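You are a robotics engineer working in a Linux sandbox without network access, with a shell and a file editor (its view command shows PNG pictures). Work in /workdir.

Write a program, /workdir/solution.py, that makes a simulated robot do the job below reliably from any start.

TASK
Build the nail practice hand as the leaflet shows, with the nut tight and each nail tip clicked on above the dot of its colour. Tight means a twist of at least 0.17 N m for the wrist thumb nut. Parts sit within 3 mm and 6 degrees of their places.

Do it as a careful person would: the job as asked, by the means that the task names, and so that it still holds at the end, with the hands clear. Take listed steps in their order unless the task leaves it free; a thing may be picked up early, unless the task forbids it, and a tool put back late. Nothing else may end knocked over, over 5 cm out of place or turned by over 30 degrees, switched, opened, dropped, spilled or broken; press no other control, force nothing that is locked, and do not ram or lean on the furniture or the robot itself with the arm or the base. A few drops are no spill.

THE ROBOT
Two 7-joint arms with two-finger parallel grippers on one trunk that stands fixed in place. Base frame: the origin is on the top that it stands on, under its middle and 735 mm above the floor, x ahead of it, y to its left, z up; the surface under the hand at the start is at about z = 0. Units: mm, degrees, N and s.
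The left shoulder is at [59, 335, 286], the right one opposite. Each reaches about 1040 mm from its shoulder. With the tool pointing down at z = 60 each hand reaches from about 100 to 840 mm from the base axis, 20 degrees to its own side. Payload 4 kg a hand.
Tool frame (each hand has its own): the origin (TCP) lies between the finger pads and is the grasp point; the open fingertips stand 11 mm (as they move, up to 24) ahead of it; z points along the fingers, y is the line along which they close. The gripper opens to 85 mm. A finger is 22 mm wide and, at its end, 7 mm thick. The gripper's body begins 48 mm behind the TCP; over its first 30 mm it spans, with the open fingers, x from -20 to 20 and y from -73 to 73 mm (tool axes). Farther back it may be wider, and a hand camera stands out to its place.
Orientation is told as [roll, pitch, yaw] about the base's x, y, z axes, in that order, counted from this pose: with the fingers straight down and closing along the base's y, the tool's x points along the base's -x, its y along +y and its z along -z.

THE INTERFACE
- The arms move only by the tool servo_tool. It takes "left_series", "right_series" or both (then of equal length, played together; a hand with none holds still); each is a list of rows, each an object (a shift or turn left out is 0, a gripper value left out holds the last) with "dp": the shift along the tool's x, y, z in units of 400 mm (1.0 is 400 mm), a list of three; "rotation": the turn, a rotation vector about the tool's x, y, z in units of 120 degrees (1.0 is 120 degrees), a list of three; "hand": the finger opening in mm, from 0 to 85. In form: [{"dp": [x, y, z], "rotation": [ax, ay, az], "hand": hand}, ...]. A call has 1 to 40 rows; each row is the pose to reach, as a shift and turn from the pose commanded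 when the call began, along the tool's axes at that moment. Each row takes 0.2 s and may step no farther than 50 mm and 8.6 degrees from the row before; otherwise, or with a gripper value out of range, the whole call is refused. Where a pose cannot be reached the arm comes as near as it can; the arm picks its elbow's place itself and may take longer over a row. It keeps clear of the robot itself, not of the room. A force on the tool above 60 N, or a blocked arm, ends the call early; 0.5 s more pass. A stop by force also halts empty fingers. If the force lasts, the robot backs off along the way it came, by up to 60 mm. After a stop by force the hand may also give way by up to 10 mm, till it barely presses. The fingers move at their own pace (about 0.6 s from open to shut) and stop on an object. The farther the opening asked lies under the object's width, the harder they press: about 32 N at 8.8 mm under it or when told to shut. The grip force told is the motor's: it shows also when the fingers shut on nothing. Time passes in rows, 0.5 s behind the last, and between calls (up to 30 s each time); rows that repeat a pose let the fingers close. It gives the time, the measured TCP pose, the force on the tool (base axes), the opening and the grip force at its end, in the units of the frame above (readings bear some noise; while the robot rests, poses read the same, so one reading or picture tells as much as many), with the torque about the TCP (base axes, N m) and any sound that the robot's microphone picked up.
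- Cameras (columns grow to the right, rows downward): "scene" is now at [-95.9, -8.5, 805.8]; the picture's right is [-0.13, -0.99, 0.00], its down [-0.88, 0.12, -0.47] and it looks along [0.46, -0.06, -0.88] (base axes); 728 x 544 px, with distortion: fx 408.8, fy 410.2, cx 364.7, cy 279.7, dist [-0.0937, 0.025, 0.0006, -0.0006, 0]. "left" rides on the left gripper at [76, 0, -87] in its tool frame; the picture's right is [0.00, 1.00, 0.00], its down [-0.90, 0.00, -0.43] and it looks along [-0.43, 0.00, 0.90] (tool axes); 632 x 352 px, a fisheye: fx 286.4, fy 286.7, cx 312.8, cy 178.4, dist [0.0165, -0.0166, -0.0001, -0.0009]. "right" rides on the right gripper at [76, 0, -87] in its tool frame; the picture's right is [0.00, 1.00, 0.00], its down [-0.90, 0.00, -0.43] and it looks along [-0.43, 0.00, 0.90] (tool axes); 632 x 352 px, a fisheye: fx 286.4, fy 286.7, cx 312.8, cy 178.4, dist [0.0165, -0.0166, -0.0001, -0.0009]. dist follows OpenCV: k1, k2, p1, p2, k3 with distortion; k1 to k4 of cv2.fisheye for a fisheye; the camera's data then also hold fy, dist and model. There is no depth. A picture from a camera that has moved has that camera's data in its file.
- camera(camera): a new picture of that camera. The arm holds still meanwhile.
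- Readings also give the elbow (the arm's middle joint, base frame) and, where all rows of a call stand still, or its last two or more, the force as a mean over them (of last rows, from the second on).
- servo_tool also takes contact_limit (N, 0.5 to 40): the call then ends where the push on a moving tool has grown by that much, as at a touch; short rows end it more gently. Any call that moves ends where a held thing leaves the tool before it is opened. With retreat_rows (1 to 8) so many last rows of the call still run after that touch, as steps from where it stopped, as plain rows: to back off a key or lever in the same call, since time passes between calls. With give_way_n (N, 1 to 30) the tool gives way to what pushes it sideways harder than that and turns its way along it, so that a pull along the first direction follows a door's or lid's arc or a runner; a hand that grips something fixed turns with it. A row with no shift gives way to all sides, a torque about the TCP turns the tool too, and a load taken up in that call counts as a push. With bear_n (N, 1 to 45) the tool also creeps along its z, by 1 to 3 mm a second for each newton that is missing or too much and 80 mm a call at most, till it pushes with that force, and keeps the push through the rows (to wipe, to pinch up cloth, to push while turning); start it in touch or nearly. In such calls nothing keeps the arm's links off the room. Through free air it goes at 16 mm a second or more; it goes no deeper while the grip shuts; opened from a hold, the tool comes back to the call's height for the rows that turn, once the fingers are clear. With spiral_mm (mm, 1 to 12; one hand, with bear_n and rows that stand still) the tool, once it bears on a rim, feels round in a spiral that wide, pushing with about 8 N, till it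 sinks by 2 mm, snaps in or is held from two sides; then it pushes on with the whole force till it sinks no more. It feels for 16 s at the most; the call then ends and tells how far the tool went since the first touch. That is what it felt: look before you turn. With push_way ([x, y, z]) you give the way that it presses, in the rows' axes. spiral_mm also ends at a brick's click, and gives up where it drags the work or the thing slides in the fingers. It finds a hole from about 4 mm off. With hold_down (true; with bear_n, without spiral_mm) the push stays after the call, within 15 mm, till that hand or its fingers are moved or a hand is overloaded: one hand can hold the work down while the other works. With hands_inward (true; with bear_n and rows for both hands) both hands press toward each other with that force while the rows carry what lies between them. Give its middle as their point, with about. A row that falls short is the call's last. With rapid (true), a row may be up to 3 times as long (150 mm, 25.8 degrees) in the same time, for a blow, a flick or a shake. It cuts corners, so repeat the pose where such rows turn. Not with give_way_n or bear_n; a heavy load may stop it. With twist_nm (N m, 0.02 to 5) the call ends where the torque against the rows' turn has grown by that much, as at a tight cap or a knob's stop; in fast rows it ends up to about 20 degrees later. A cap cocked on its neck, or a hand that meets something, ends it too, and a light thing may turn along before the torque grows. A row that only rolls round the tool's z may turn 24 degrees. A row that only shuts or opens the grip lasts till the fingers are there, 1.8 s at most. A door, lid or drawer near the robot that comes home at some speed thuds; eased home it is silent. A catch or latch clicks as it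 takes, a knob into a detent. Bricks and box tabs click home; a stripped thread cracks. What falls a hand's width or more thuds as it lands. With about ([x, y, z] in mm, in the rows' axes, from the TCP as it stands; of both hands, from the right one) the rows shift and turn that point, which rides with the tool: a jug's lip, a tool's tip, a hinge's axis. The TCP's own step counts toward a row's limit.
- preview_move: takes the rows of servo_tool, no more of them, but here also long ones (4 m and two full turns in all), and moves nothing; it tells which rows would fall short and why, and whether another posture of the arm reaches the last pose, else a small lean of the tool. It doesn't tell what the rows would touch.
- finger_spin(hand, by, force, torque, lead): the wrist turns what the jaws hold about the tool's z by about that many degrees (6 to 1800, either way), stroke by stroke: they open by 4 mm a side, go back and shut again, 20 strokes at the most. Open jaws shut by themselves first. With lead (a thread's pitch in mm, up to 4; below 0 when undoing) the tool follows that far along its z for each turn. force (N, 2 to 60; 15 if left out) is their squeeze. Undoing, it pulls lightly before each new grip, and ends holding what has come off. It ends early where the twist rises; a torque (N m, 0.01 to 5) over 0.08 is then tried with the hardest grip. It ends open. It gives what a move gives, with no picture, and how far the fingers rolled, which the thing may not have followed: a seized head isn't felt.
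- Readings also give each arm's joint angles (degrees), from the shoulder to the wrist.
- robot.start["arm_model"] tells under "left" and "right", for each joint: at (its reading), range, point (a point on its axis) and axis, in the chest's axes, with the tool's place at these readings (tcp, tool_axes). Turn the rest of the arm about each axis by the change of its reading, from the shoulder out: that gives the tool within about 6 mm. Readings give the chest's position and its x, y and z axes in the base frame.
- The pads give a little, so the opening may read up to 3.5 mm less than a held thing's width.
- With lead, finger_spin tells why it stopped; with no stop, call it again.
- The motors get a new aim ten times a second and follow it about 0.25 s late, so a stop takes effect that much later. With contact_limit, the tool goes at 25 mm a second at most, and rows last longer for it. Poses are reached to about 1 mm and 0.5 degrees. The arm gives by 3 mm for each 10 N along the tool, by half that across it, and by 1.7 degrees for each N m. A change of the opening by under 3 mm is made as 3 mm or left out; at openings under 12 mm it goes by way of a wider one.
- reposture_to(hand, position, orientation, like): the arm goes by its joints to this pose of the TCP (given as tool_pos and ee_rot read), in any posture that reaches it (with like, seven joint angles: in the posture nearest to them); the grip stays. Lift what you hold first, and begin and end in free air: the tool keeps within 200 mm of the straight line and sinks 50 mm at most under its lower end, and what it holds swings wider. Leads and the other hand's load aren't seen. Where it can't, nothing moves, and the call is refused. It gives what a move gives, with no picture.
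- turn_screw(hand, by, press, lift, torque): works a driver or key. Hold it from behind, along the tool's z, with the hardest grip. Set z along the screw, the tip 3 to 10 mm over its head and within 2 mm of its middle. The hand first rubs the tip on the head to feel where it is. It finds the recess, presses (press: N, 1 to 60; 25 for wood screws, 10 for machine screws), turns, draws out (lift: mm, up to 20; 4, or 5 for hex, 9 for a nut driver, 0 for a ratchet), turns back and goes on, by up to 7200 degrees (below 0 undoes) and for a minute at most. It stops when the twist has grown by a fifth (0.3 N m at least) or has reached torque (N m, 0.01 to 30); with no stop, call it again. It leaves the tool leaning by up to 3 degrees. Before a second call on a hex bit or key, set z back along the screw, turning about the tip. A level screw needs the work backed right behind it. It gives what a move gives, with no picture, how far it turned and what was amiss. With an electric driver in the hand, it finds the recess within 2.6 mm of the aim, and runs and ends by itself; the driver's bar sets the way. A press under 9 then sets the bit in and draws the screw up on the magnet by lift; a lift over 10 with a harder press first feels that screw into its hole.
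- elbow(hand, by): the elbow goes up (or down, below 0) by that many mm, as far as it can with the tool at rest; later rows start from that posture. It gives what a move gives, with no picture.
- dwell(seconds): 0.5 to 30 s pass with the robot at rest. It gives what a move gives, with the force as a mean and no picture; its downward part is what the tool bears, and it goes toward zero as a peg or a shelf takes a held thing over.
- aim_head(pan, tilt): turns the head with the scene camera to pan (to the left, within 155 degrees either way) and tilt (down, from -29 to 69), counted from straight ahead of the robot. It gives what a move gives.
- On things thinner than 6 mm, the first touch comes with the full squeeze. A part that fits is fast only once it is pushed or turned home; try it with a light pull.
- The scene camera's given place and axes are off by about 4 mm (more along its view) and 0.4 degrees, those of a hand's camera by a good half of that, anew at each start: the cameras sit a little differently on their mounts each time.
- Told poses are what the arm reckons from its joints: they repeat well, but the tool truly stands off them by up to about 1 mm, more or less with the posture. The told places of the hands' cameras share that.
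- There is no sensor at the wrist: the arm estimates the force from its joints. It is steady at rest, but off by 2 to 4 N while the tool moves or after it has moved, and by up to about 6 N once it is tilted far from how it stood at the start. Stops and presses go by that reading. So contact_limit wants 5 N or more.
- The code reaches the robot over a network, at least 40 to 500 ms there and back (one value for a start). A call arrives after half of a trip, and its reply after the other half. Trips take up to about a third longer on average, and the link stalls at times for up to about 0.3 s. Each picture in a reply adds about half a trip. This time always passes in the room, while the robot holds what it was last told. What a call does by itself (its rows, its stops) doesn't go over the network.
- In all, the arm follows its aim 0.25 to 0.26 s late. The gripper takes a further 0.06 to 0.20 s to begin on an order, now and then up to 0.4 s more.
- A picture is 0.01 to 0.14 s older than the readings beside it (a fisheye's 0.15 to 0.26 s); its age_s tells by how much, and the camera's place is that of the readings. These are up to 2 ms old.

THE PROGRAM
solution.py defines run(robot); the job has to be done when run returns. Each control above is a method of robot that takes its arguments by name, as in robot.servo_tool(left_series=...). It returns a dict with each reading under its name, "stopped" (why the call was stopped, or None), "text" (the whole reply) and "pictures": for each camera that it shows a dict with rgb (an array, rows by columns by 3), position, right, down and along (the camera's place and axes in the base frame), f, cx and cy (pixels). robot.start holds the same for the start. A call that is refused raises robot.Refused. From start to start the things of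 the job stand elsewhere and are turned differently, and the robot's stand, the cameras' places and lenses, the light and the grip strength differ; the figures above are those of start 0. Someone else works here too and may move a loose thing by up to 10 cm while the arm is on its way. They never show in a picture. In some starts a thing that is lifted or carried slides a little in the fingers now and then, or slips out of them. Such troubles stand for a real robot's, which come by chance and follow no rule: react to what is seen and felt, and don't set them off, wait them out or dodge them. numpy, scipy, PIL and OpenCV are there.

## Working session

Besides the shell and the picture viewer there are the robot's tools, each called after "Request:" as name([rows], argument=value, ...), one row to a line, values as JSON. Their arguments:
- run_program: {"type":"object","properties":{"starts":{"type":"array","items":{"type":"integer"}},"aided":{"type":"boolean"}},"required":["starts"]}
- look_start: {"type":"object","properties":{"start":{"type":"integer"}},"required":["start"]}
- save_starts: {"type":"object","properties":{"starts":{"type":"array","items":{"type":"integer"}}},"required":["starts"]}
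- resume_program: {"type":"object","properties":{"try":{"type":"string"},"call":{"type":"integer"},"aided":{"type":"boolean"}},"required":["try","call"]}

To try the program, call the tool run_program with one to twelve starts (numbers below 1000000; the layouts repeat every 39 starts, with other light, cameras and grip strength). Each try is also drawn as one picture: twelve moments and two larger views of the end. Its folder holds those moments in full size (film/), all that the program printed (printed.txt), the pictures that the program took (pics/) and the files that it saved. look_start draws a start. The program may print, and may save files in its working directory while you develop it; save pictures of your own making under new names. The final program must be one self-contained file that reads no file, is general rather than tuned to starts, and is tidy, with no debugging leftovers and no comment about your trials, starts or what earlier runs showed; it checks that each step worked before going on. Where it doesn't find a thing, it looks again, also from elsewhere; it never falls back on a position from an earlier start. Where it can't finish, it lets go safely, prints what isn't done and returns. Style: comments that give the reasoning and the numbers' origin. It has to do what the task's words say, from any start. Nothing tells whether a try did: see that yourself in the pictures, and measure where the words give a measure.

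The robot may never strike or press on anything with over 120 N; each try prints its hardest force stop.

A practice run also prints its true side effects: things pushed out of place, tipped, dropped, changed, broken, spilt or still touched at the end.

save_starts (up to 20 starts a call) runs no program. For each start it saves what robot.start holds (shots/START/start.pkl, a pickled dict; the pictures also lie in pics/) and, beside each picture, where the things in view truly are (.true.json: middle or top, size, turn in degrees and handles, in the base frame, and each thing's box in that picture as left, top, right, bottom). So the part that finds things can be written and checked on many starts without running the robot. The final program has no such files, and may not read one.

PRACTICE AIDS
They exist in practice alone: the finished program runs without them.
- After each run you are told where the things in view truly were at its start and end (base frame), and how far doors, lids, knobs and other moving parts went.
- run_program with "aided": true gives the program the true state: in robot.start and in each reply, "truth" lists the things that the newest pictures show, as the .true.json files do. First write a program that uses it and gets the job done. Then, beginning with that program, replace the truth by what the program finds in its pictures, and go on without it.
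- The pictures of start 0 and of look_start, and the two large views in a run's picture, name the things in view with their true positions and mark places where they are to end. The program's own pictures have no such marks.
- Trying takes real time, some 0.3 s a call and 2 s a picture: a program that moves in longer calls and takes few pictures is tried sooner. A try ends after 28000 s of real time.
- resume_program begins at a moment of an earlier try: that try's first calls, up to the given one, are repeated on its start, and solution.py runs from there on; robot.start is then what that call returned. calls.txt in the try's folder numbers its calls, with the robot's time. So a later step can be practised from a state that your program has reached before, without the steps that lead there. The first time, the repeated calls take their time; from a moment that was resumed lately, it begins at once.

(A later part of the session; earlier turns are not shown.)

Request:
run_program(starts=[79,80,81,82,84,86,87,88,89,91,93,95], aided=true)

```text
start 79: the program ran to its end; ended at 1062 s after 550 calls; force stops 0; side effects: none; picture: runs/057_start79/film.png
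truly, at the start (base frame, mm): practice hand rest middle [335.0, 223.0, 31.0], turned -87.0 degrees; palm piece middle [419.0, 439.0, 16.0], turned -93.0 degrees; practice thumb middle [402.0, -134.0, 12.0], turned -90.0 degrees; practice finger middle [411.0, 13.0, 12.0], turned -90.0 degrees; practice long finger middle [418.0, -85.0, 12.0], turned -90.0 degrees; practice finger middle [390.0, -197.0, 12.0], turned -72.0 degrees; practice little finger middle [404.0, -36.0, 12.0], turned -90.0 degrees; hand back piece middle [426.0, 569.0, 10.0], turned -93.0 degrees; red nail tip middle [294.0, -15.0, 8.0], turned 106.0 degrees; white nail tip middle [247.0, -231.0, 4.0], turned 59.0 degrees; pink nail tip middle [281.0, -85.0, 8.0], turned -10.0 degrees; purple nail tip middle [232.0, 34.0, 4.0], turned 27.0 degrees; teal nail tip middle [310.0, -258.0, 4.0], turned 178.0 degrees; wrist thumb nut middle [319.0, 626.0, 11.0], turned 116.0 degrees; finger parts tray middle [385.0, -85.0, 5.0], turned -90.0 degrees; practice hand leaflet middle [652.0, 290.0, 133.0], turned -91.0 degrees
truly, at the end (base frame, mm): practice hand rest middle [334.0, 223.0, 31.0], turned -87.0 degrees; palm piece middle [381.0, 237.0, 26.0], turned -87.0 degrees; practice thumb middle [369.0, 176.0, 34.0], turned -31.0 degrees; practice finger middle [305.0, 194.0, 34.0], turned -65.0 degrees; practice long finger middle [291.0, 222.0, 34.0], turned -81.0 degrees; practice finger middle [299.0, 255.0, 34.0], turned -96.0 degrees; practice little finger middle [314.0, 285.0, 34.0], turned -113.0 degrees; hand back piece middle [380.0, 237.0, 44.0], turned -87.0 degrees; red nail tip middle [355.0, 152.0, 41.0], turned -31.0 degrees; white nail tip middle [272.0, 178.0, 41.0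], turned -65.0 degrees; pink nail tip middle [248.0, 216.0, 41.0], turned -81.0 degrees; purple nail tip middle [263.0, 259.0, 41.0], turned -96.0 degrees; teal nail tip middle [286.0, 297.0, 41.0], turned -113.0 degrees; wrist thumb nut middle [413.0, 243.0, 57.0], turned 23.0 degrees; palm parts tray middle [391.0, 508.0, 5.0], turned -93.0 degrees
truly, parts that move: card reader enter key slides from 0 (shut) to 2 (open) mm: -0 at the start, -0 to -0 on the way, -0 at the end
                                                                                                                                                                                                                                                                                                                                                                                                                                                                                                                                                                                                                                                                                                                                                                                                                                                                                                                                                                                                                                                                                                                                                                                                                                                                                                                                                                                                                                                                                                                                                                                                                                                                                                                                                                                                                                                                                                                                                                                       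                                                                                                                                                                                                                                                                                                                                                                                                                                                                                                            .
The hand is built, its nut tight and all tips clicked on.
calls 551 real 1654 cpu 112 t 1061.5

start 80: the program ran to its end; ended at 2216 s after 1011 calls; force stops 0; side effects: none; picture: runs/057_start80/film.png
truly, at the start (base frame, mm): practice hand rest middle [541.0, 28.0, 31.0], turned -1.0 degrees; palm piece middle [768.0, -67.0, 16.0], turned -180.0 degrees; practice thumb middle [228.0, -76.0, 12.0], turned -164.0 degrees; practice finger middle [358.0, -88.0, 12.0], turned -9.0 degrees; practice long finger middle [270.0, -65.0, 12.0], turned -180.0 degrees; practice finger middle [172.0, -58.0, 12.0], turned -180.0 degrees; practice little finger middle [337.0, 22.0, 12.0], turned -169.0 degrees; hand back piece middle [898.0, -66.0, 10.0], turned -180.0 degrees; red nail tip middle [383.0, 119.0, 4.0], turned 94.0 degrees; white nail tip middle [94.0, 84.0, 4.0], turned 58.0 degrees; pink nail tip middle [276.0, 34.0, 8.0], turned -119.0 degrees; purple nail tip middle [142.0, 172.0, 4.0], turned -33.0 degrees; teal nail tip middle [177.0, 28.0, 8.0], turned -145.0 degrees; wrist thumb nut middle [758.0, 105.0, 7.0], turned -101.0 degrees; practice hand leaflet middle [491.0, -303.0, 133.0], turned 178.0 degrees; card reader enter key middle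 [564.0, -536.0, 210.0], slid to -0.0 (shut 0.0, open 2.0)
truly, at the end (base frame, mm): practice hand rest middle [542.0, 28.0, 31.0], turned -1.0 degrees; palm piece middle [531.0, 75.0, 26.0], turned -1.0 degrees; practice thumb middle [591.0, 60.0, 34.0], turned 55.0 degrees; practice finger middle [507.0, -5.0, 34.0], turned -11.0 degrees; practice long finger middle [540.0, -17.0, 34.0], turned 5.0 degrees; practice finger middle [569.0, -3.0, 34.0], turned 20.0 degrees; practice little finger middle [479.0, 11.0, 34.0], turned -26.0 degrees; hand back piece middle [531.0, 75.0, 44.0], turned -1.0 degrees; red nail tip middle [614.0, 44.0, 41.0], turned 55.0 degrees; white nail tip middle [582.0, -38.0, 41.0], turned 20.0 degrees; pink nail tip middle [544.0, -60.0, 41.0], turned 6.0 degrees; purple nail tip middle [500.0, -41.0, 41.0], turned -10.0 degrees; teal nail tip middle [466.0, -16.0, 41.0], turned -26.0 degrees; wrist thumb nut middle [527.0, 109.0, 57.0], turned -102.0 degrees; day cream jar middle [370.0, -590.0, 217.0], turned -180.0 degrees; payment card middle [490.0, -550.0, 185.0], turned 90.0 degrees
truly, parts that move: card reader enter key slides from 0 (shut) to 2 (open) mm: -0 at the start, -0 to -0 on the way, -0 at the end; card reader cancel key slides from 0 (shut) to 2 (open) mm: -0 at the start, -0 to -0 on the way, -0 at the end
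                                                                                                                                                                                                                                                                                                                                                                                                                                                                                                                                                                                                                                                                                                                                                                                                                                                                                                                                                                                                                                                                                                                                                                                                                                                                                                                                                                                                                                                                                                                                                                                                                                                                                                                                                                                                                                                                                                                                                                                                                                                                                                                                                                                                                                                                                                                                                                                                                                                                                                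  .
The hand is built, its nut tight and all tips clicked on.
calls 1012 real 2870 cpu 345 t 2215.5

start 81: the program ran to its end; ended at 1360 s after 581 calls; force stops 0; side effects: none; picture: runs/057_start81/film.png
truly, at the start (base frame, mm): practice hand rest middle [554.0, 59.0, 31.0], turned 4.0 degrees; palm piece middle [775.0, -86.0, 16.0], turned -178.0 degrees; practice thumb middle [216.0, -52.0, 12.0], turned 180.0 degrees; practice finger middle [371.0, -39.0, 12.0], turned 150.0 degrees; practice long finger middle [265.0, -68.0, 12.0], turned 180.0 degrees; practice finger middle [167.0, -61.0, 12.0], turned -180.0 degrees; practice little finger middle [314.0, -54.0, 12.0], turned 180.0 degrees; hand back piece middle [905.0, -82.0, 10.0], turned -178.0 degrees; red nail tip middle [292.0, 55.0, 8.0], turned 175.0 degrees; white nail tip middle [186.0, 54.0, 8.0], turned -131.0 degrees; pink nail tip middle [363.0, 35.0, 8.0], turned -180.0 degrees; purple nail tip middle [239.0, 34.0, 8.0], turned 102.0 degrees; teal nail tip middle [91.0, 37.0, 4.0], turned 22.0 degrees; wrist thumb nut middle [731.0, 165.0, 7.0], turned -97.0 degrees; practice hand leaflet middle [500.0, -307.0, 133.0], turned -177.0 degrees; finger parts tray middle [265.0, -35.0, 5.0], turned 180.0 degrees
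truly, at the end (base frame, mm): practice hand rest middle [554.0, 59.0, 31.0], turned 4.0 degrees; palm piece middle [540.0, 105.0, 26.0], turned 5.0 degrees; practice thumb middle [602.0, 95.0, 34.0], turned 60.0 degrees; practice finger middle [585.0, 30.0, 34.0], turned 25.0 degrees; practice long finger middle [557.0, 14.0, 34.0], turned 10.0 degrees; practice finger middle [524.0, 22.0, 34.0], turned -7.0 degrees; practice little finger middle [493.0, 36.0, 34.0], turned -23.0 degrees; hand back piece middle [540.0, 105.0, 44.0], turned 5.0 degrees; red nail tip middle [625.0, 81.0, 41.0], turned 60.0 degrees; white nail tip middle [600.0, -3.0, 41.0], turned 25.0 degrees; pink nail tip middle [565.0, -28.0, 41.0], turned 10.0 degrees; purple nail tip middle [520.0, -14.0, 41.0], turned -5.0 degrees; teal nail tip middle [482.0, 9.0, 41.0], turned -21.0 degrees; wrist thumb nut middle [532.0, 137.0, 57.0], turned -93.0 degrees; day cream jar middle [370.0, -590.0, 217.0], turned -180.0 degrees; payment card middle [490.0, -550.0, 185.0], turned 90.0 degrees
truly, parts that move: card reader enter key slides from 0 (shut) to 2 (open) mm: -0 at the start, -0 to -0 on the way, -0 at the end; card reader cancel key slides from 0 (shut) to 2 (open) mm: -0 at the start, -0 to -0 on the way, -0 at the end
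                                                                                                                                                                                                                                                                                                                                                                                                                                                                                                                                                                                                                                                                                                                                                                                                                                                                                                                                                                                                                                                                                                                                                                                                                                                                                                                                                                                                                                                                                                                                                                                                                                                                                                                                                                                                                                                                                                                                                                                                                                                                                                                                                                                                                                                                                                                                                                                                                                                                                                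   .
The hand is built, its nut tight and all tips clicked on.
calls 582 real 2028 cpu 140 t 1360.0

start 82: the program ran to its end; ended at 1126 s after 528 calls; force stops 0; side effects: none; picture: runs/057_start82/film.png
truly, at the start (base frame, mm): practice hand rest middle [219.0, 144.0, 31.0], turned -177.0 degrees; palm piece middle [312.0, 425.0, 16.0], turned -78.0 degrees; practice thumb middle [357.0, -192.0, 12.0], turned -95.0 degrees; practice finger middle [349.0, -30.0, 12.0], turned -111.0 degrees; practice long finger middle [318.0, -135.0, 12.0], turned -90.0 degrees; practice finger middle [311.0, -233.0, 12.0], turned -90.0 degrees; practice little finger middle [304.0, -86.0, 12.0], turned -90.0 degrees; hand back piece middle [286.0, 552.0, 10.0], turned -78.0 degrees; red nail tip middle [195.0, -71.0, 8.0], turned 171.0 degrees; white nail tip middle [217.0, -202.0, 8.0], turned 28.0 degrees; pink nail tip middle [215.0, -37.0, 8.0], turned -90.0 degrees; purple nail tip middle [205.0, -122.0, 8.0], turned 8.0 degrees; teal nail tip middle [140.0, -232.0, 4.0], turned -26.0 degrees; wrist thumb nut middle [196.0, 495.0, 11.0], turned -24.0 degrees; practice hand leaflet middle [551.0, 118.0, 133.0], turned -95.0 degrees; guest water cup middle [800.0, -400.0, 228.0], turned 180.0 degrees
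truly, at the end (base frame, mm): practice hand rest middle [219.0, 145.0, 31.0], turned -177.0 degrees; palm piece middle [232.0, 99.0, 26.0], turned -177.0 degrees; practice thumb middle [171.0, 111.0, 34.0], turned -121.0 degrees; practice finger middle [189.0, 175.0, 34.0], turned -155.0 degrees; practice long finger middle [219.0, 190.0, 34.0], turned -171.0 degrees; practice finger middle [250.0, 182.0, 34.0], turned 174.0 degrees; practice little finger middle [280.0, 166.0, 34.0], turned 158.0 degrees; hand back piece middle [233.0, 99.0, 44.0], turned -178.0 degrees; red nail tip middle [148.0, 125.0, 41.0], turned -121.0 degrees; white nail tip middle [174.0, 208.0, 41.0], turned -156.0 degrees; pink nail tip middle [212.0, 233.0, 41.0], turned -172.0 degrees; purple nail tip middle [254.0, 218.0, 41.0], turned 173.0 degrees; teal nail tip middle [292.0, 194.0, 41.0], turned 157.0 degrees; wrist thumb nut middle [239.0, 66.0, 57.0], turned 145.0 degrees; till plug middle [800.0, 540.0, 197.0], turned -180.0 degrees; desk bell middle [810.0, -530.0, 216.0], turned -180.0 degrees
truly, parts that move: card reader cancel key slides from 0 (shut) to 2 (open) mm: -0 at the start, -0 to -0 on the way, -0 at the end; card reader enter key slides from 0 (shut) to 2 (open) mm: -0 at the start, -0 to -0 on the way, -0 at the end
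                                                                                                                                                                                                                                                                                                                                                                                                                                                                                                                                                                                                                                                                                                                                                                                                                                                                                                                                                                                                                                                                                                                                                                                                                                                                                                                                                                                                                                                                                                                                                                                                                                                                                                                                                                                                                                                                                                                                                                                                                                                                                                                                                                                                                                                                                                                                                                                                                                                                                                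   .
The hand is built, its nut tight and all tips clicked on.
calls 529 real 1803 cpu 134 t 1126.3

start 84: the program ran to its end; ended at 1362 s after 641 calls; force stops 0; side effects: none; picture: runs/057_start84/film.png
truly, at the start (base frame, mm): practice hand rest middle [542.0, 34.0, 31.0], turned -171.0 degrees; palm piece middle [791.0, 2.0, 16.0], turned 170.0 degrees; practice thumb middle [216.0, -52.0, 12.0], turned -180.0 degrees; practice finger middle [376.0, -44.0, 12.0], turned 166.0 degrees; practice long finger middle [313.0, -130.0, 12.0], turned -88.0 degrees; practice finger middle [167.0, -61.0, 12.0], turned -180.0 degrees; practice little finger middle [314.0, -54.0, 12.0], turned -180.0 degrees; hand back piece middle [919.0, -20.0, 10.0], turned 170.0 degrees; red nail tip middle [166.0, 192.0, 4.0], turned -48.0 degrees; white nail tip middle [330.0, 62.0, 8.0], turned 171.0 degrees; pink nail tip middle [368.0, 67.0, 8.0], turned 107.0 degrees; purple nail tip middle [265.0, 35.0, 8.0], turned 180.0 degrees; teal nail tip middle [100.0, 45.0, 4.0], turned -105.0 degrees; wrist thumb nut middle [981.0, 74.0, 11.0], turned -134.0 degrees; practice hand leaflet middle [462.0, -307.0, 133.0], turned -179.0 degrees; card reader enter key middle [564.0, -536.0, 210.0], slid to -0.0 (shut 0.0, open 2.0)
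truly, at the end (base frame, mm): practice hand rest middle [542.0, 33.0, 31.0], turned -171.0 degrees; palm piece middle [560.0, -11.0, 26.0], turned -172.0 degrees; practice thumb middle [498.0, -5.0, 34.0], turned -114.0 degrees; practice finger middle [510.0, 61.0, 34.0], turned -151.0 degrees; practice long finger middle [537.0, 78.0, 34.0], turned -166.0 degrees; practice finger middle [571.0, 72.0, 34.0], turned 180.0 degrees; practice little finger middle [602.0, 60.0, 34.0], turned 162.0 degrees; hand back piece middle [560.0, -11.0, 44.0], turned -172.0 degrees; red nail tip middle [473.0, 6.0, 41.0], turned -117.0 degrees; white nail tip middle [493.0, 92.0, 41.0], turned -152.0 degrees; pink nail tip middle [527.0, 120.0, 41.0], turned -165.0 degrees; purple nail tip middle [571.0, 109.0, 41.0], turned 179.0 degrees; teal nail tip middle [611.0, 88.0, 41.0], turned 162.0 degrees; wrist thumb nut middle [569.0, -43.0, 57.0], turned 50.0 degrees; day cream jar middle [370.0, -590.0, 217.0], turned -180.0 degrees; payment card middle [490.0, -550.0, 185.0], turned 90.0 degrees
truly, parts that move: card reader enter key slides from 0 (shut) to 2 (open) mm: -0 at the start, -0 to -0 on the way, -0 at the end; card reader cancel key slides from 0 (shut) to 2 (open) mm: -0 at the start, -0 to -0 on the way, -0 at the end
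                                                                                                                                                                                                                                                                                                                                                                                                                                                                                                                                                                                                                                                                                                                                                                                                                                                                                                                                                                                                                                                                                                                                                                                                                                                                                                                                                                                                                                                                                                                                                                                                                                                                                                                                                                                                                                                                                                                                                                                                                                                                                                                                                                                                                                                                                                                                                                                                                                                                                                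   .
The hand is built, its nut tight and all tips clicked on.
calls 642 real 2124 cpu 136 t 1362.4

start 86: the program ran to its end; ended at 1268 s after 651 calls; force stops 0; side effects: none; picture: runs/057_start86/film.png
truly, at the start (base frame, mm): practice hand rest middle [313.0, 226.0, 31.0], turned -89.0 degrees; palm piece middle [442.0, 435.0, 16.0], turned -89.0 degrees; practice thumb middle [235.0, 63.0, 8.0], turned -13.0 degrees; practice finger middle [500.0, 168.0, 8.0], turned 67.0 degrees; practice long finger middle [432.0, -105.0, 12.0], turned 113.0 degrees; practice finger middle [411.0, -183.0, 12.0], turned -90.0 degrees; practice little finger middle [404.0, -36.0, 12.0], turned -90.0 degrees; hand back piece middle [441.0, 565.0, 10.0], turned -89.0 degrees; red nail tip middle [281.0, -7.0, 8.0], turned 149.0 degrees; white nail tip middle [301.0, -208.0, 8.0], turned -65.0 degrees; pink nail tip middle [265.0, -260.0, 4.0], turned -142.0 degrees; purple nail tip middle [239.0, -209.0, 4.0], turned 51.0 degrees; teal nail tip middle [298.0, -81.0, 8.0], turned -153.0 degrees; wrist thumb nut middle [240.0, 564.0, 7.0], turned -63.0 degrees; finger parts tray middle [385.0, -85.0, 5.0], turned -90.0 degrees; practice hand leaflet middle [664.0, 217.0, 133.0], turned -91.0 degrees
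truly, at the end (base frame, mm): practice hand rest middle [312.0, 226.0, 31.0], turned -89.0 degrees; palm piece middle [359.0, 238.0, 26.0], turned -89.0 degrees; practice thumb middle [345.0, 177.0, 34.0], turned -33.0 degrees; practice finger middle [282.0, 197.0, 34.0], turned -68.0 degrees; practice long finger middle [267.0, 227.0, 34.0], turned -84.0 degrees; practice finger middle [277.0, 259.0, 34.0], turned -99.0 degrees; practice little finger middle [293.0, 288.0, 34.0], turned -116.0 degrees; hand back piece middle [359.0, 238.0, 44.0], turned -89.0 degrees; red nail tip middle [330.0, 155.0, 41.0], turned -32.0 degrees; white nail tip middle [248.0, 184.0, 41.0], turned -68.0 degrees; pink nail tip middle [224.0, 222.0, 41.0], turned -83.0 degrees; purple nail tip middle [242.0, 265.0, 41.0], turned -99.0 degrees; teal nail tip middle [267.0, 301.0, 41.0], turned -116.0 degrees; wrist thumb nut middle [392.0, 243.0, 57.0], turned 180.0 degrees; palm parts tray middle [410.0, 501.0, 5.0], turned -89.0 degrees
                                                                                                                                                                                                                                                                                                                                                                                                                                                                                                                                                                                                                                                                                                                                                                                                                                                                                                                                                                                                                                                                                                                                                                                                                                                                                                                                                                                                              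                                                                                                                                                                                                                                                                                                                                                                                                                                                                                                                                                                                                                                                                                                                                                                                                                                                                                                                                                                                                                                              .
the nut has slipped out of the jaws. | The hand is built, its nut tight and all tips clicked on.
calls 652 real 1928 cpu 179 t 1268.1

start 87: the program ran to its end; ended at 1291 s after 615 calls; force stops 0; side effects: none; picture: runs/057_start87/film.png
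truly, at the start (base frame, mm): practice hand rest middle [349.0, 198.0, 31.0], turned -173.0 degrees; palm piece middle [329.0, 444.0, 16.0], turned -115.0 degrees; practice thumb middle [402.0, -134.0, 12.0], turned -90.0 degrees; practice finger middle [411.0, 13.0, 12.0], turned -90.0 degrees; practice long finger middle [418.0, -85.0, 12.0], turned -90.0 degrees; practice finger middle [422.0, -181.0, 12.0], turned 100.0 degrees; practice little finger middle [404.0, -36.0, 12.0], turned -90.0 degrees; hand back piece middle [383.0, 562.0, 10.0], turned -115.0 degrees; red nail tip middle [315.0, -36.0, 8.0], turned -90.0 degrees; white nail tip middle [281.0, -164.0, 8.0], turned -65.0 degrees; pink nail tip middle [315.0, 13.0, 8.0], turned -90.0 degrees; purple nail tip middle [312.0, -235.0, 4.0], turned 104.0 degrees; teal nail tip middle [236.0, -225.0, 4.0], turned -75.0 degrees; wrist thumb nut middle [285.0, 591.0, 11.0], turned 120.0 degrees; practice hand leaflet middle [661.0, 176.0, 133.0], turned -87.0 degrees; finger parts tray middle [385.0, -85.0, 5.0], turned -90.0 degrees
truly, at the end (base frame, mm): practice hand rest middle [348.0, 197.0, 31.0], turned -174.0 degrees; palm piece middle [365.0, 152.0, 26.0], turned -175.0 degrees; practice thumb middle [304.0, 160.0, 34.0], turned -117.0 degrees; practice finger middle [317.0, 225.0, 34.0], turned -151.0 degrees; practice long finger middle [346.0, 241.0, 34.0], turned -168.0 degrees; practice finger middle [378.0, 234.0, 34.0], turned 178.0 degrees; practice little finger middle [409.0, 221.0, 34.0], turned 161.0 degrees; hand back piece middle [365.0, 151.0, 44.0], turned -173.0 degrees; red nail tip middle [280.0, 173.0, 41.0], turned -118.0 degrees; white nail tip middle [300.0,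 257.0, 41.0], turned -151.0 degrees; pink nail tip middle [337.0, 284.0, 41.0], turned -167.0 degrees; purple nail tip middle [380.0, 271.0, 41.0], turned 177.0 degrees; teal nail tip middle [419.0, 249.0, 41.0], turned 162.0 degrees; wrist thumb nut middle [373.0, 119.0, 57.0], turned -53.0 degrees; palm parts tray middle [328.0, 518.0, 5.0], turned -115.0 degrees
truly, parts that move: card reader cancel key slides from 0 (shut) to 2 (open) mm: -0 at the start, -0 to -0 on the way, -0 at the end; card reader enter key slides from 0 (shut) to 2 (open) mm: -0 at the start, -0 to -0 on the way, -0 at the end
                                                                                                                                                                                                                                                                                                                                                                                                                                                                                                                                                                                                                                                                                                                                                                                                                                                                                                                                                                                                                                                                                                                                                                                                                                                                                                                                                                                                                                                                                                                                                                                                                                                                                                                                                                                                                                                       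                                                                                                                                                                                                                                                                                                                                                                                                                                                                                                                                                                                          .
the jaws closed to 0.0 mm on the little finger. | The hand is built, its nut tight and all tips clicked on.
calls 616 real 1962 cpu 172 t 1290.6

start 88: the program ran to its end; ended at 1258 s after 612 calls; force stops 1, the hardest at 60 N; side effects: none; picture: runs/057_start88/film.png
truly, at the start (base frame, mm): practice hand rest middle [277.0, 203.0, 31.0], turned -91.0 degrees; palm piece middle [366.0, 438.0, 16.0], turned -88.0 degrees; practice thumb middle [352.0, -134.0, 12.0], turned -90.0 degrees; practice finger middle [456.0, 205.0, 8.0], turned 31.0 degrees; practice long finger middle [368.0, -85.0, 12.0], turned -90.0 degrees; practice finger middle [361.0, -183.0, 12.0], turned -90.0 degrees; practice little finger middle [354.0, -36.0, 12.0], turned -90.0 degrees; hand back piece middle [361.0, 568.0, 10.0], turned -88.0 degrees; red nail tip middle [241.0, -112.0, 8.0], turned -43.0 degrees; white nail tip middle [274.0, -68.0, 8.0], turned -54.0 degrees; pink nail tip middle [236.0, 15.0, 8.0], turned 157.0 degrees; purple nail tip middle [267.0, -258.0, 4.0], turned -58.0 degrees; teal nail tip middle [198.0, -223.0, 4.0], turned 40.0 degrees; wrist thumb nut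 middle [150.0, 364.0, 7.0], turned 120.0 degrees; practice hand leaflet middle [618.0, 205.0, 133.0], turned -91.0 degrees; finger parts tray middle [335.0, -85.0, 5.0], turned -90.0 degrees
truly, at the end (base frame, mm): practice hand rest middle [201.0, 163.0, 31.0], turned -94.0 degrees; palm piece middle [248.0, 171.0, 26.0], turned -94.0 degrees; practice thumb middle [229.0, 112.0, 34.0], turned -38.0 degrees; practice finger middle [168.0, 137.0, 34.0], turned -72.0 degrees; practice long finger middle [157.0, 168.0, 34.0], turned -88.0 degrees; practice finger middle [169.0, 199.0, 34.0], turned -102.0 degrees; practice little finger middle [188.0, 227.0, 34.0], turned -120.0 degrees; hand back piece middle [249.0, 171.0, 44.0], turned -93.0 degrees; red nail tip middle [213.0, 91.0, 41.0], turned -38.0 degrees; white nail tip middle [134.0, 125.0, 41.0], turned -73.0 degrees; pink nail tip middle [113.0, 166.0, 41.0], turned -88.0 degrees; purple nail tip middle [134.0, 207.0, 41.0], turned -103.0 degrees; teal nail tip middle [162.0, 242.0, 41.0], turned -122.0 degrees; wrist thumb nut middle [282.0, 173.0, 57.0], turned 19.0 degrees; palm parts tray middle [332.0, 504.0, 5.0], turned -88.0 degrees
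truly, parts that move: card reader cancel key slides from 0 (shut) to 2 (open) mm: -0 at the start, -0 to -0 on the way, -0 at the end; card reader enter key slides from 0 (shut) to 2 (open) mm: -0 at the start, -0 to -0 on the way, -0 at the end
                                                                                                                                                                                                                                                                                                                                                                                                                                                                                                                                                                                                                                                                                                                                                                                                                                                                                                                                                                                                                                                                                                                                                                                                                                                                                                                                                                                                                                                                                                                                                                                                                                                                                                                                                                                                                                                                                                                                                                                                                                                                                                                                                                                                                                        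                                                                                                                                                                                                                                                           .
The hand is built, its nut tight and all tips clicked on.
calls 613 real 1949 cpu 158 t 1257.6

start 89: the program ran to its end; ended at 3077 s after 1300 calls; force stops 0; side effects: none; picture: runs/057_start89/film.png
truly, at the start (base frame, mm): practice hand rest middle [314.0, 227.0, 31.0], turned -92.0 degrees; palm piece middle [379.0, 445.0, 16.0], turned -80.0 degrees; practice thumb middle [497.0, -113.0, 12.0], turned 3.0 degrees; practice finger middle [472.0, 188.0, 8.0], turned 1.0 degrees; practice long finger middle [400.0, -79.0, 12.0], turned 85.0 degrees; practice finger middle [398.0, -170.0, 12.0], turned 86.0 degrees; practice little finger middle [412.0, -43.0, 12.0], turned -90.0 degrees; hand back piece middle [357.0, 573.0, 10.0], turned -80.0 degrees; red nail tip middle [323.0, -43.0, 8.0], turned -90.0 degrees; white nail tip middle [316.0, -172.0, 8.0], turned 99.0 degrees; pink nail tip middle [230.0, 29.0, 4.0], turned -71.0 degrees; purple nail tip middle [286.0, -50.0, 8.0], turned -29.0 degrees; teal nail tip middle [323.0, -141.0, 8.0], turned -90.0 degrees; wrist thumb nut middle [272.0, 373.0, 11.0], turned 162.0 degrees; practice hand leaflet middle [654.0, 145.0, 133.0], turned -89.0 degrees; finger parts tray middle [393.0, -92.0, 5.0], turned -90.0 degrees
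truly, at the end (base frame, mm): practice hand rest middle [314.0, 227.0, 31.0], turned -92.0 degrees; palm piece middle [361.0, 237.0, 26.0], turned -92.0 degrees; practice thumb middle [344.0, 177.0, 34.0], turned -36.0 degrees; practice finger middle [282.0, 200.0, 34.0], turned -71.0 degrees; practice long finger middle [270.0, 231.0, 34.0], turned -86.0 degrees; practice finger middle [281.0, 263.0, 34.0], turned -101.0 degrees; practice little finger middle [298.0, 291.0, 34.0], turned -118.0 degrees; hand back piece middle [361.0, 237.0, 44.0], turned -93.0 degrees; red nail tip middle [323.0, -43.0, 8.0], turned -90.0 degrees; white nail tip middle [316.0, -172.0, 8.0], turned 99.0 degrees; pink nail tip middle [230.0, 29.0, 4.0], turned -71.0 degrees; purple nail tip middle [286.0, -50.0, 8.0], turned -29.0 degrees; teal nail tip middle [323.0, -141.0, 8.0], turned -90.0 degrees; wrist thumb nut middle [340.0, 407.0, 17.0], turned -164.0 degrees; finger parts tray middle [393.0, -92.0, 5.0], turned -90.0 degrees
                                                                                                                                                                                                                                                                                                                                                                                                                                                                                                                                                                                                                                                                                                                                                                                                                                                                                                                                                                                                                                                                                                                                                                                                                                                                                                                                                                                                                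                                                                                                                                                                                                                                                                                                                                                                                                                                                                                                                                                                                                                                                                                                                                                                                                                                                                                                                                                                                                                                                                         .
the nut has slipped out of the jaws. | the nut is not to be found.
calls 1301 real 3608 cpu 930 t 3077.4

start 91: the program ran to its end; ended at 1231 s after 622 calls; force stops 0; side effects: none; picture: runs/057_start91/film.png
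truly, at the start (base frame, mm): practice hand rest middle [570.0, -39.0, 31.0], turned -5.0 degrees; palm piece middle [768.0, -67.0, 16.0], turned 180.0 degrees; practice thumb middle [216.0, -52.0, 12.0], turned 180.0 degrees; practice finger middle [429.0, -47.0, 8.0], turned 0.0 degrees; practice long finger middle [265.0, -68.0, 12.0], turned 180.0 degrees; practice finger middle [167.0, -61.0, 12.0], turned 180.0 degrees; practice little finger middle [314.0, -54.0, 12.0], turned 180.0 degrees; hand back piece middle [898.0, -67.0, 10.0], turned 180.0 degrees; red nail tip middle [325.0, 58.0, 8.0], turned 39.0 degrees; white nail tip middle [151.0, 37.0, 8.0], turned -77.0 degrees; pink nail tip middle [381.0, 36.0, 8.0], turned 102.0 degrees; purple nail tip middle [253.0, 42.0, 8.0], turned -48.0 degrees; teal nail tip middle [92.0, 61.0, 4.0], turned -135.0 degrees; wrist thumb nut middle [724.0, 241.0, 7.0], turned -107.0 degrees; practice hand leaflet middle [495.0, -305.0, 133.0], turned -177.0 degrees; finger parts tray middle [265.0, -35.0, 5.0], turned 180.0 degrees
truly, at the end (base frame, mm): practice hand rest middle [570.0, -39.0, 31.0], turned -5.0 degrees; palm piece middle [563.0, 9.0, 26.0], turned -4.0 degrees; practice thumb middle [622.0, -11.0, 34.0], turned 49.0 degrees; practice finger middle [534.0, -70.0, 34.0], turned -15.0 degrees; practice long finger middle [566.0, -83.0, 34.0], turned 1.0 degrees; practice finger middle [596.0, -72.0, 34.0], turned 16.0 degrees; practice little finger middle [507.0, -51.0, 34.0], turned -31.0 degrees; hand back piece middle [563.0, 9.0, 44.0], turned -4.0 degrees; red nail tip middle [643.0, -29.0, 41.0], turned 51.0 degrees; white nail tip middle [606.0, -107.0, 41.0], turned 15.0 degrees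; pink nail tip middle [566.0, -126.0, 41.0], turned 1.0 degrees; purple nail tip middle [525.0, -105.0, 41.0], turned -14.0 degrees; teal nail tip middle [492.0, -77.0, 41.0], turned -30.0 degrees; wrist thumb nut middle [561.0, 43.0, 57.0], turned -119.0 degrees; day cream jar middle [370.0, -590.0, 217.0], turned -180.0 degrees; payment card middle [490.0, -550.0, 185.0], turned 90.0 degrees
truly, parts that move: card reader enter key slides from 0 (shut) to 2 (open) mm: -0 at the start, -0 to -0 on the way, -0 at the end; card reader cancel key slides from 0 (shut) to 2 (open) mm: -0 at the start, -0 to -0 on the way, -0 at the end
                                                                                                                                                                                                                                                                                                                                                                                                                                                                                                                                                                                                                                                                                                                                                                                                                                                                                                                                                                                                                                                                                                                                                                                                                                                                                                                                                                                                                                                                                                                                                                                                                                                                                                                                                                                                                          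                                                                                                                                                                                                                                                                                                                                                                                                                                                                                                                                                                                                                                                                         .
The hand is built, its nut tight and all tips clicked on.
calls 623 real 1977 cpu 135 t 1231.1

start 93: the program ran to its end; ended at 1439 s after 628 calls; force stops 0; side effects: none; picture: runs/057_start93/film.png
truly, at the start (base frame, mm): practice hand rest middle [550.0, 51.0, 31.0], turned 164.0 degrees; palm piece middle [810.0, -70.0, 16.0], turned 179.0 degrees; practice thumb middle [190.0, -66.0, 12.0], turned 19.0 degrees; practice finger middle [336.0, -81.0, 12.0], turned 177.0 degrees; practice long finger middle [238.0, -83.0, 12.0], turned 177.0 degrees; practice finger middle [218.0, -4.0, 12.0], turned -95.0 degrees; practice little finger middle [288.0, -71.0, 12.0], turned 177.0 degrees; hand back piece middle [943.0, 15.0, 10.0], turned -26.0 degrees; red nail tip middle [388.0, 115.0, 4.0], turned 177.0 degrees; white nail tip middle [129.0, 108.0, 4.0], turned -122.0 degrees; pink nail tip middle [236.0, 29.0, 8.0], turned 88.0 degrees; purple nail tip middle [118.0, 59.0, 8.0], turned 9.0 degrees; teal nail tip middle [311.0, 37.0, 8.0], turned -83.0 degrees; wrist thumb nut middle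 [749.0, 203.0, 7.0], turned 6.0 degrees; practice hand leaflet middle [571.0, -295.0, 133.0], turned -180.0 degrees; finger parts tray middle [240.0, -50.0, 5.0], turned 177.0 degrees
truly, at the end (base frame, mm): practice hand rest middle [551.0, 50.0, 31.0], turned 164.0 degrees; palm piece middle [549.0, 3.0, 26.0], turned 164.0 degrees; practice thumb middle [495.0, 34.0, 34.0], turned -139.0 degrees; practice finger middle [533.0, 89.0, 34.0], turned -175.0 degrees; practice long finger middle [564.0, 93.0, 34.0], turned 171.0 degrees; practice finger middle [592.0, 75.0, 34.0], turned 156.0 degrees; practice little finger middle [617.0, 50.0, 34.0], turned 138.0 degrees; hand back piece middle [549.0, 2.0, 44.0], turned 164.0 degrees; red nail tip middle [477.0, 54.0, 41.0], turned -140.0 degrees; white nail tip middle [530.0, 126.0, 41.0], turned -175.0 degrees; pink nail tip middle [571.0, 136.0, 41.0], turned 173.0 degrees; purple nail tip middle [607.0, 109.0, 41.0], turned 156.0 degrees; teal nail tip middle [636.0, 72.0, 41.0], turned 137.0 degrees; wrist thumb nut middle [544.0, -31.0, 57.0], turned 164.0 degrees; day cream jar middle [370.0, -590.0, 217.0], turned -180.0 degrees; payment card middle [490.0, -550.0, 185.0], turned 90.0 degrees
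truly, parts that move: card reader enter key slides from 0 (shut) to 2 (open) mm: -0 at the start, -0 to -0 on the way, -0 at the end; card reader cancel key slides from 0 (shut) to 2 (open) mm: -0 at the start, -0 to -0 on the way, -0 at the end; card reader five key slides from 0 (shut) to 2 (open) mm: -0 at the start, -0 to -0 on the way, -0 at the end
                                                                                                                                                                                                                                                                                                                                                                                                                                                                                                                                                                                                                                                                                                                                                                                                                                                                                                                                                                                                                                                                                                                                                                                                                                                                                                                                                                                                                                                                                                                                                                                                                                                                                                                                                                                                                                                                                                                                                                                                                                                                                                                         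                                                                                                                                                                                                                                                                                                                                                                          .
The hand is built, its nut tight and all tips clicked on.
calls 629 real 2183 cpu 182 t 1438.4

start 95: the program ran to its end; ended at 1384 s after 662 calls; force stops 0; side effects: none; picture: runs/057_start95/film.png
truly, at the start (base frame, mm): practice hand rest middle [541.0, 38.0, 31.0], turned -177.0 degrees; palm piece middle [786.0, 18.0, 16.0], turned 156.0 degrees; practice thumb middle [223.0, -50.0, 12.0], turned 178.0 degrees; practice finger middle [491.0, -145.0, 8.0], turned 88.0 degrees; practice long finger middle [271.0, -68.0, 12.0], turned 178.0 degrees; practice finger middle [173.0, -57.0, 12.0], turned 178.0 degrees; practice little finger middle [321.0, -56.0, 12.0], turned 178.0 degrees; hand back piece middle [902.0, -60.0, 10.0], turned 119.0 degrees; red nail tip middle [301.0, 62.0, 8.0], turned 161.0 degrees; white nail tip middle [369.0, 29.0, 8.0], turned -172.0 degrees; pink nail tip middle [100.0, 35.0, 4.0], turned 35.0 degrees; purple nail tip middle [339.0, 70.0, 8.0], turned 83.0 degrees; teal nail tip middle [244.0, 35.0, 8.0], turned -11.0 degrees; wrist thumb nut middle [911.0, 76.0, 11.0], turned 51.0 degrees; practice hand leaflet middle [538.0, -306.0, 133.0], turned -176.0 degrees; payment card middle [490.0, -550.0, 185.0], turned 90.0 degrees
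truly, at the end (base frame, mm): practice hand rest middle [541.0, 38.0, 31.0], turned -177.0 degrees; palm piece middle [555.0, -8.0, 26.0], turned -177.0 degrees; practice thumb middle [494.0, 4.0, 34.0], turned -121.0 degrees; practice finger middle [512.0, 67.0, 34.0], turned -155.0 degrees; practice long finger middle [541.0, 83.0, 34.0], turned -171.0 degrees; practice finger middle [574.0, 73.0, 34.0], turned 174.0 degrees; practice little finger middle [603.0, 59.0, 34.0], turned 157.0 degrees; hand back piece middle [555.0, -8.0, 44.0], turned -177.0 degrees; red nail tip middle [471.0, 18.0, 41.0], turned -122.0 degrees; white nail tip middle [497.0, 101.0, 41.0], turned -156.0 degrees; pink nail tip middle [535.0, 126.0, 41.0], turned -172.0 degrees; purple nail tip middle [578.0, 109.0, 41.0], turned 173.0 degrees; teal nail tip middle [615.0, 86.0, 41.0], turned 156.0 degrees; wrist thumb nut middle [561.0, -41.0, 57.0], turned -134.0 degrees; day cream jar middle [370.0, -590.0, 217.0], turned -180.0 degrees; hand cream tube middle [290.0, -590.0, 252.0], turned -180.0 degrees
truly, parts that move: card reader enter key slides from 0 (shut) to 2 (open) mm: -0 at the start, -0 to -0 on the way, -0 at the end; card reader cancel key slides from 0 (shut) to 2 (open) mm: -0 at the start, -0 to -0 on the way, -0 at the end; card reader five key slides from 0 (shut) to 2 (open) mm: -0 at the start, -0 to -0 on the way, -0 at the end
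                                                                                                                                                                                                                                                                                                                                                                                                                                                                                                                                                                                                                                                                                                                                                                                                                                                                                                                                                                                                                                                                                                                                                                                                                                                                                                                                                                                                                                                                                                                                                                                                                                                                                                                                                                                                                                                                                                                                                                                                                                                                                                                                                                                                                                                                                                                                                                                                                                                       .
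the pink tip has slipped out of the jaws. | The hand is built, its nut tight and all tips clicked on.
calls 663 real 2022 cpu 149 t 1383.8
```

```bash
cd /workdir/dev; export OMP_NUM_THREADS=1 OPENBLAS_NUM_THREADS=1; python3 verdict.py '057*' 2>&1 | cut -c1-220 | head -60
```

```text
057_start79 13 {'5:long finger': [0.6, 2.5, 0.0, 0.1]}
057_start80 13 {}
057_start81 13 {}
057_start82 13 {}
057_start84 13 {}
057_start86 13 {}
057_start87 13 {}
057_start88 13 {'9:white tip': [2.3, 0.8, 0.5, 0.1]}
057_start89 7 {}
057_start91 13 {}
057_start93 13 {'11:purple tip': [2.1, -1.2, 0.5, 1.1]}
057_start95 13 {'4:finger': [-1.4, 1.9, 0.0, 0.1]}
```

```bash
cd /workdir; grep -v "^ *\(touch\|gauge\|ring\)" runs/057_start89/printed.txt | cut -c1-200 | tail -40; ls runs/057_start89/pics | wc -l
```

```text
search nut 180 [ 450. -300.    0.] 81
  stock [('white tip', [315.0, -171.0], 0.9)] dropped []
search nut 180 [ 660. -120.    0.] 49
  stock [] dropped []
search nut 180 [630. 360.   0.] 43
  stock [] dropped []
search nut 180 [ 570. -270.    0.] 42
  stock [] dropped []
search nut 180 [630. 480.   0.] 27
  stock [] dropped []
search nut 180 [510. 780.   0.] 26
elbow left [  7.9  63.5  66.2  95.1 -53.4  40.3 -20.2]
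  -> [-12.1  47.9  25.2  94.2  11.7  28.1 -72.2]
  stock [] dropped []
search nut 180 [ 30. -60.   0.] 21
elbow left [ 26.   67.8 -84.2  87.8  20.1  84.3  91.1]
  -> [ 46.6  40.4 -26.2  88.8 -19.8  84.9 133.8]
  stock [('pink tip', [230.0, 30.0], 0.91)] dropped []
search nut 180 [630. -90.   0.] 20
  stock [] dropped []
search nut 180 [120. 720.   0.] 18
  stock [] dropped []
search nut 180 [ 330. -360.    0.] 17
  stock [] dropped []
search nut 180 [ 600. -330.    0.] 12
  stock [] dropped []
search nut 180 [ 180. -360.    0.] 6
 = self.cell.call("servo_tool", **{f"{self.side}_series": self.rows(poses, opening)}, **options)["stopped"]
              ~~~~~~~~~~~~~~^^^^^^^^^^^^^^^^^^^^^^^^^^^^^^^^^^^^^^^^^^^^^^^^^^^^^^^^^^^^^^^^^^^^^^^^^^^^^^^
  File "solution.py", line 1341, in call
    self.readings = getattr(self.robot, name)(**arguments)
                    ~~~~~~~~~~~~~~~~~~~~~~~~~^^^^^^^^^^^^^
  File "solution.py", line 2822, in f
    if len(s.log)>globals().get('CAP',1300): raise KeyboardInterrupt("dev cap")
                                             ^^^^^^^^^^^^^^^^^^^^^^^^^^^^^^^^^^
KeyboardInterrupt: dev cap

.                                                                                                                                                                                                       
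the nut has slipped out of the jaws. | the nut is not to be found.
calls 1301 real 3608 cpu 930 t 3077.4
568
```

```bash
cd /workdir; grep -n "slipped\|not to be found\|fallen\|dropped \[(\|nut" runs/057_start89/printed.txt | grep -v "^.*search nut" | cut -c1-240 | head -50; ls runs/057_start89 runs/057_start89/film
```

```text
17:  stock [('back', [356.0, 573.0], 0.94), ('nut', [272.0, 372.0], 0.87)] dropped []
21:  stock [('back', [357.0, 573.0], 0.96), ('nut', [272.0, 372.0], 0.89)] dropped []
24:  stock [('palm', [379.0, 446.0], 0.88), ('nut', [272.0, 372.0], 0.86)] dropped []
50:  stock [('palm', [378.0, 445.0], 0.84), ('nut', [271.0, 373.0], 0.83), ('back', [356.0, 574.0], 0.82)] dropped []
183:== nut 384
184:-- carry nut [('right', [89.0, 20.0])] [337.3 413.9   4. ] yaw -20.2 tilt 0.0 384
185:  stock [('nut', [272.0, 374.0], 0.84)] dropped []
186:  located nut [271.8 374.2   4.3] yaw -2.6 tilt 0.0 0.77 1.00 0.37 T[273, 373] z4 yaw 162 tilt 0
191:-- mount nut [('left', [70.0, 0.0])] None 406
192:  stock [('nut', [337.0, 413.0], 0.91)] dropped []
193:  located nut [337.6 413.4   4.2] yaw -20.8 tilt 0.0 0.90 1.00 0.40 T[338, 414] z4 yaw 143 tilt 0
197:Trying again: the nut has slipped out of the jaws.
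201:  sits nut [ 0.3 -0.3  6.7  0.   0.   0.1] 0.17 1.00 T[340, 407] z0 yaw -164 tilt 90 wanted [393.7 239.7  49.7] yaw -92.1 tilt 0.0 False
213:  fallen? nut [337.8 384.8  41.8] yaw -13.0 tilt 48.7 0.57
214:  examined nut [341.4 405.2   8.9] yaw -2.7 tilt 36.9 0.40 1.00 -0.12 level 0.22 -0.39 T[340, 407] z0 yaw -164 tilt 90
231:  fallen? nut [339.4 403.   -5.4] yaw -0.8 tilt 6.9 0.55
232:  examined nut [338.8 408.9   9.5] yaw -1.2 tilt 9.5 0.31 1.00 -0.26 level 0.26 -0.34 T[340, 407] z0 yaw -164 tilt 90
286:  fallen? nut [277.3 -29.1   6.3] yaw 3.4 tilt 10.6 0.28
287:  examined nut [278.9 -42.   -3.4] yaw 7.7 tilt 7.9 0.32 0.96 -0.24 level 0.24 -0.33 T[340, 407] z0 yaw -164 tilt 90
290:  fallen? nut [258.9 195.1   4.5] yaw -0.2 tilt 32.3 0.43
291:  examined nut [262.5 168.4  20.6] yaw -37.3 tilt 80.8 0.27 0.94 -0.24 level 0.10 -0.49 T[340, 407] z0 yaw -164 tilt 90
292:  fallen? nut [228.3 233.7   6.2] yaw 3.5 tilt 21.1 0.39
293:  examined nut [236.5 202.7  25.2] yaw -4.6 tilt 36.2 0.20 1.00 -0.36 level 0.15 -0.39 T[340, 407] z0 yaw -164 tilt 90
314:  fallen? nut [329.4 171.4  -5.2] yaw -5.3 tilt 34.9 0.48
315:  examined nut [347.3 148.1  21.5] yaw -11.1 tilt 46.9 0.23 1.00 -0.30 level 0.08 -0.53 T[340, 407] z0 yaw -164 tilt 90
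318:  fallen? nut [341.2 151.6  15.7] yaw -5.8 tilt 33.7 0.41
319:  examined nut [345.3 145.2  20.4] yaw -7.2 tilt 43.3 0.30 1.00 -0.22 level 0.11 -0.52 T[340, 407] z0 yaw -164 tilt 90
326:  fallen? nut [294.1 -70.8  14.2] yaw 4.8 tilt 44.6 0.33
327:  examined nut [290.7 -62.2   5.4] yaw -0.8 tilt 70.0 0.31 0.96 -0.19 level 0.15 -0.44 T[340, 407] z0 yaw -164 tilt 90
393:Trying again: the nut is not to be found.
397:  sits nut [ 0.4 -0.1  6.7  0.   0.   0. ] 0.18 1.00 T[340, 407] z0 yaw -164 tilt 90 wanted [393.6 239.6  49.7] yaw -92.1 tilt 0.0 False
453:  fallen? nut [344.2 408.1  -2.6] yaw 7.2 tilt 6.7 0.56
454:  examined nut [340.  411.3  16.9] yaw 2.3 tilt 48.5 0.37 1.00 -0.19 level 0.25 -0.37 T[340, 407] z0 yaw -164 tilt 90
494:  fallen? nut [340.2 405.3  15.7] yaw -3.2 tilt 34.3 0.62
495:  examined nut [338.4 408.4  12.2] yaw 6.7 tilt 32.2 0.38 1.00 -0.19 level 0.28 -0.31 T[340, 407] z0 yaw -164 tilt 90
539:  fallen? nut [268.4 285.2  -2.9] yaw -4.6 tilt 35.2 0.57
540:  examined nut [286.4 307.  -20.1] yaw -0.4 tilt 48.4 0.24 1.00 -0.33 level 0.09 -0.51 T[340, 407] z0 yaw -164 tilt 90
599:the nut has slipped out of the jaws. | the nut is not to be found.
runs/057_start89:
calls.txt
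film
film.png
log.pkl
pics
printed.txt
solution.py

runs/057_start89/film:
00_0s.png
01_54s.png
02_156s.png
03_261s.png
04_508s.png
05_776s.png
06_1062s.png
07_1309s.png
08_1809s.png
09_2231s.png
10_2889s.png
11_3077s.png
```

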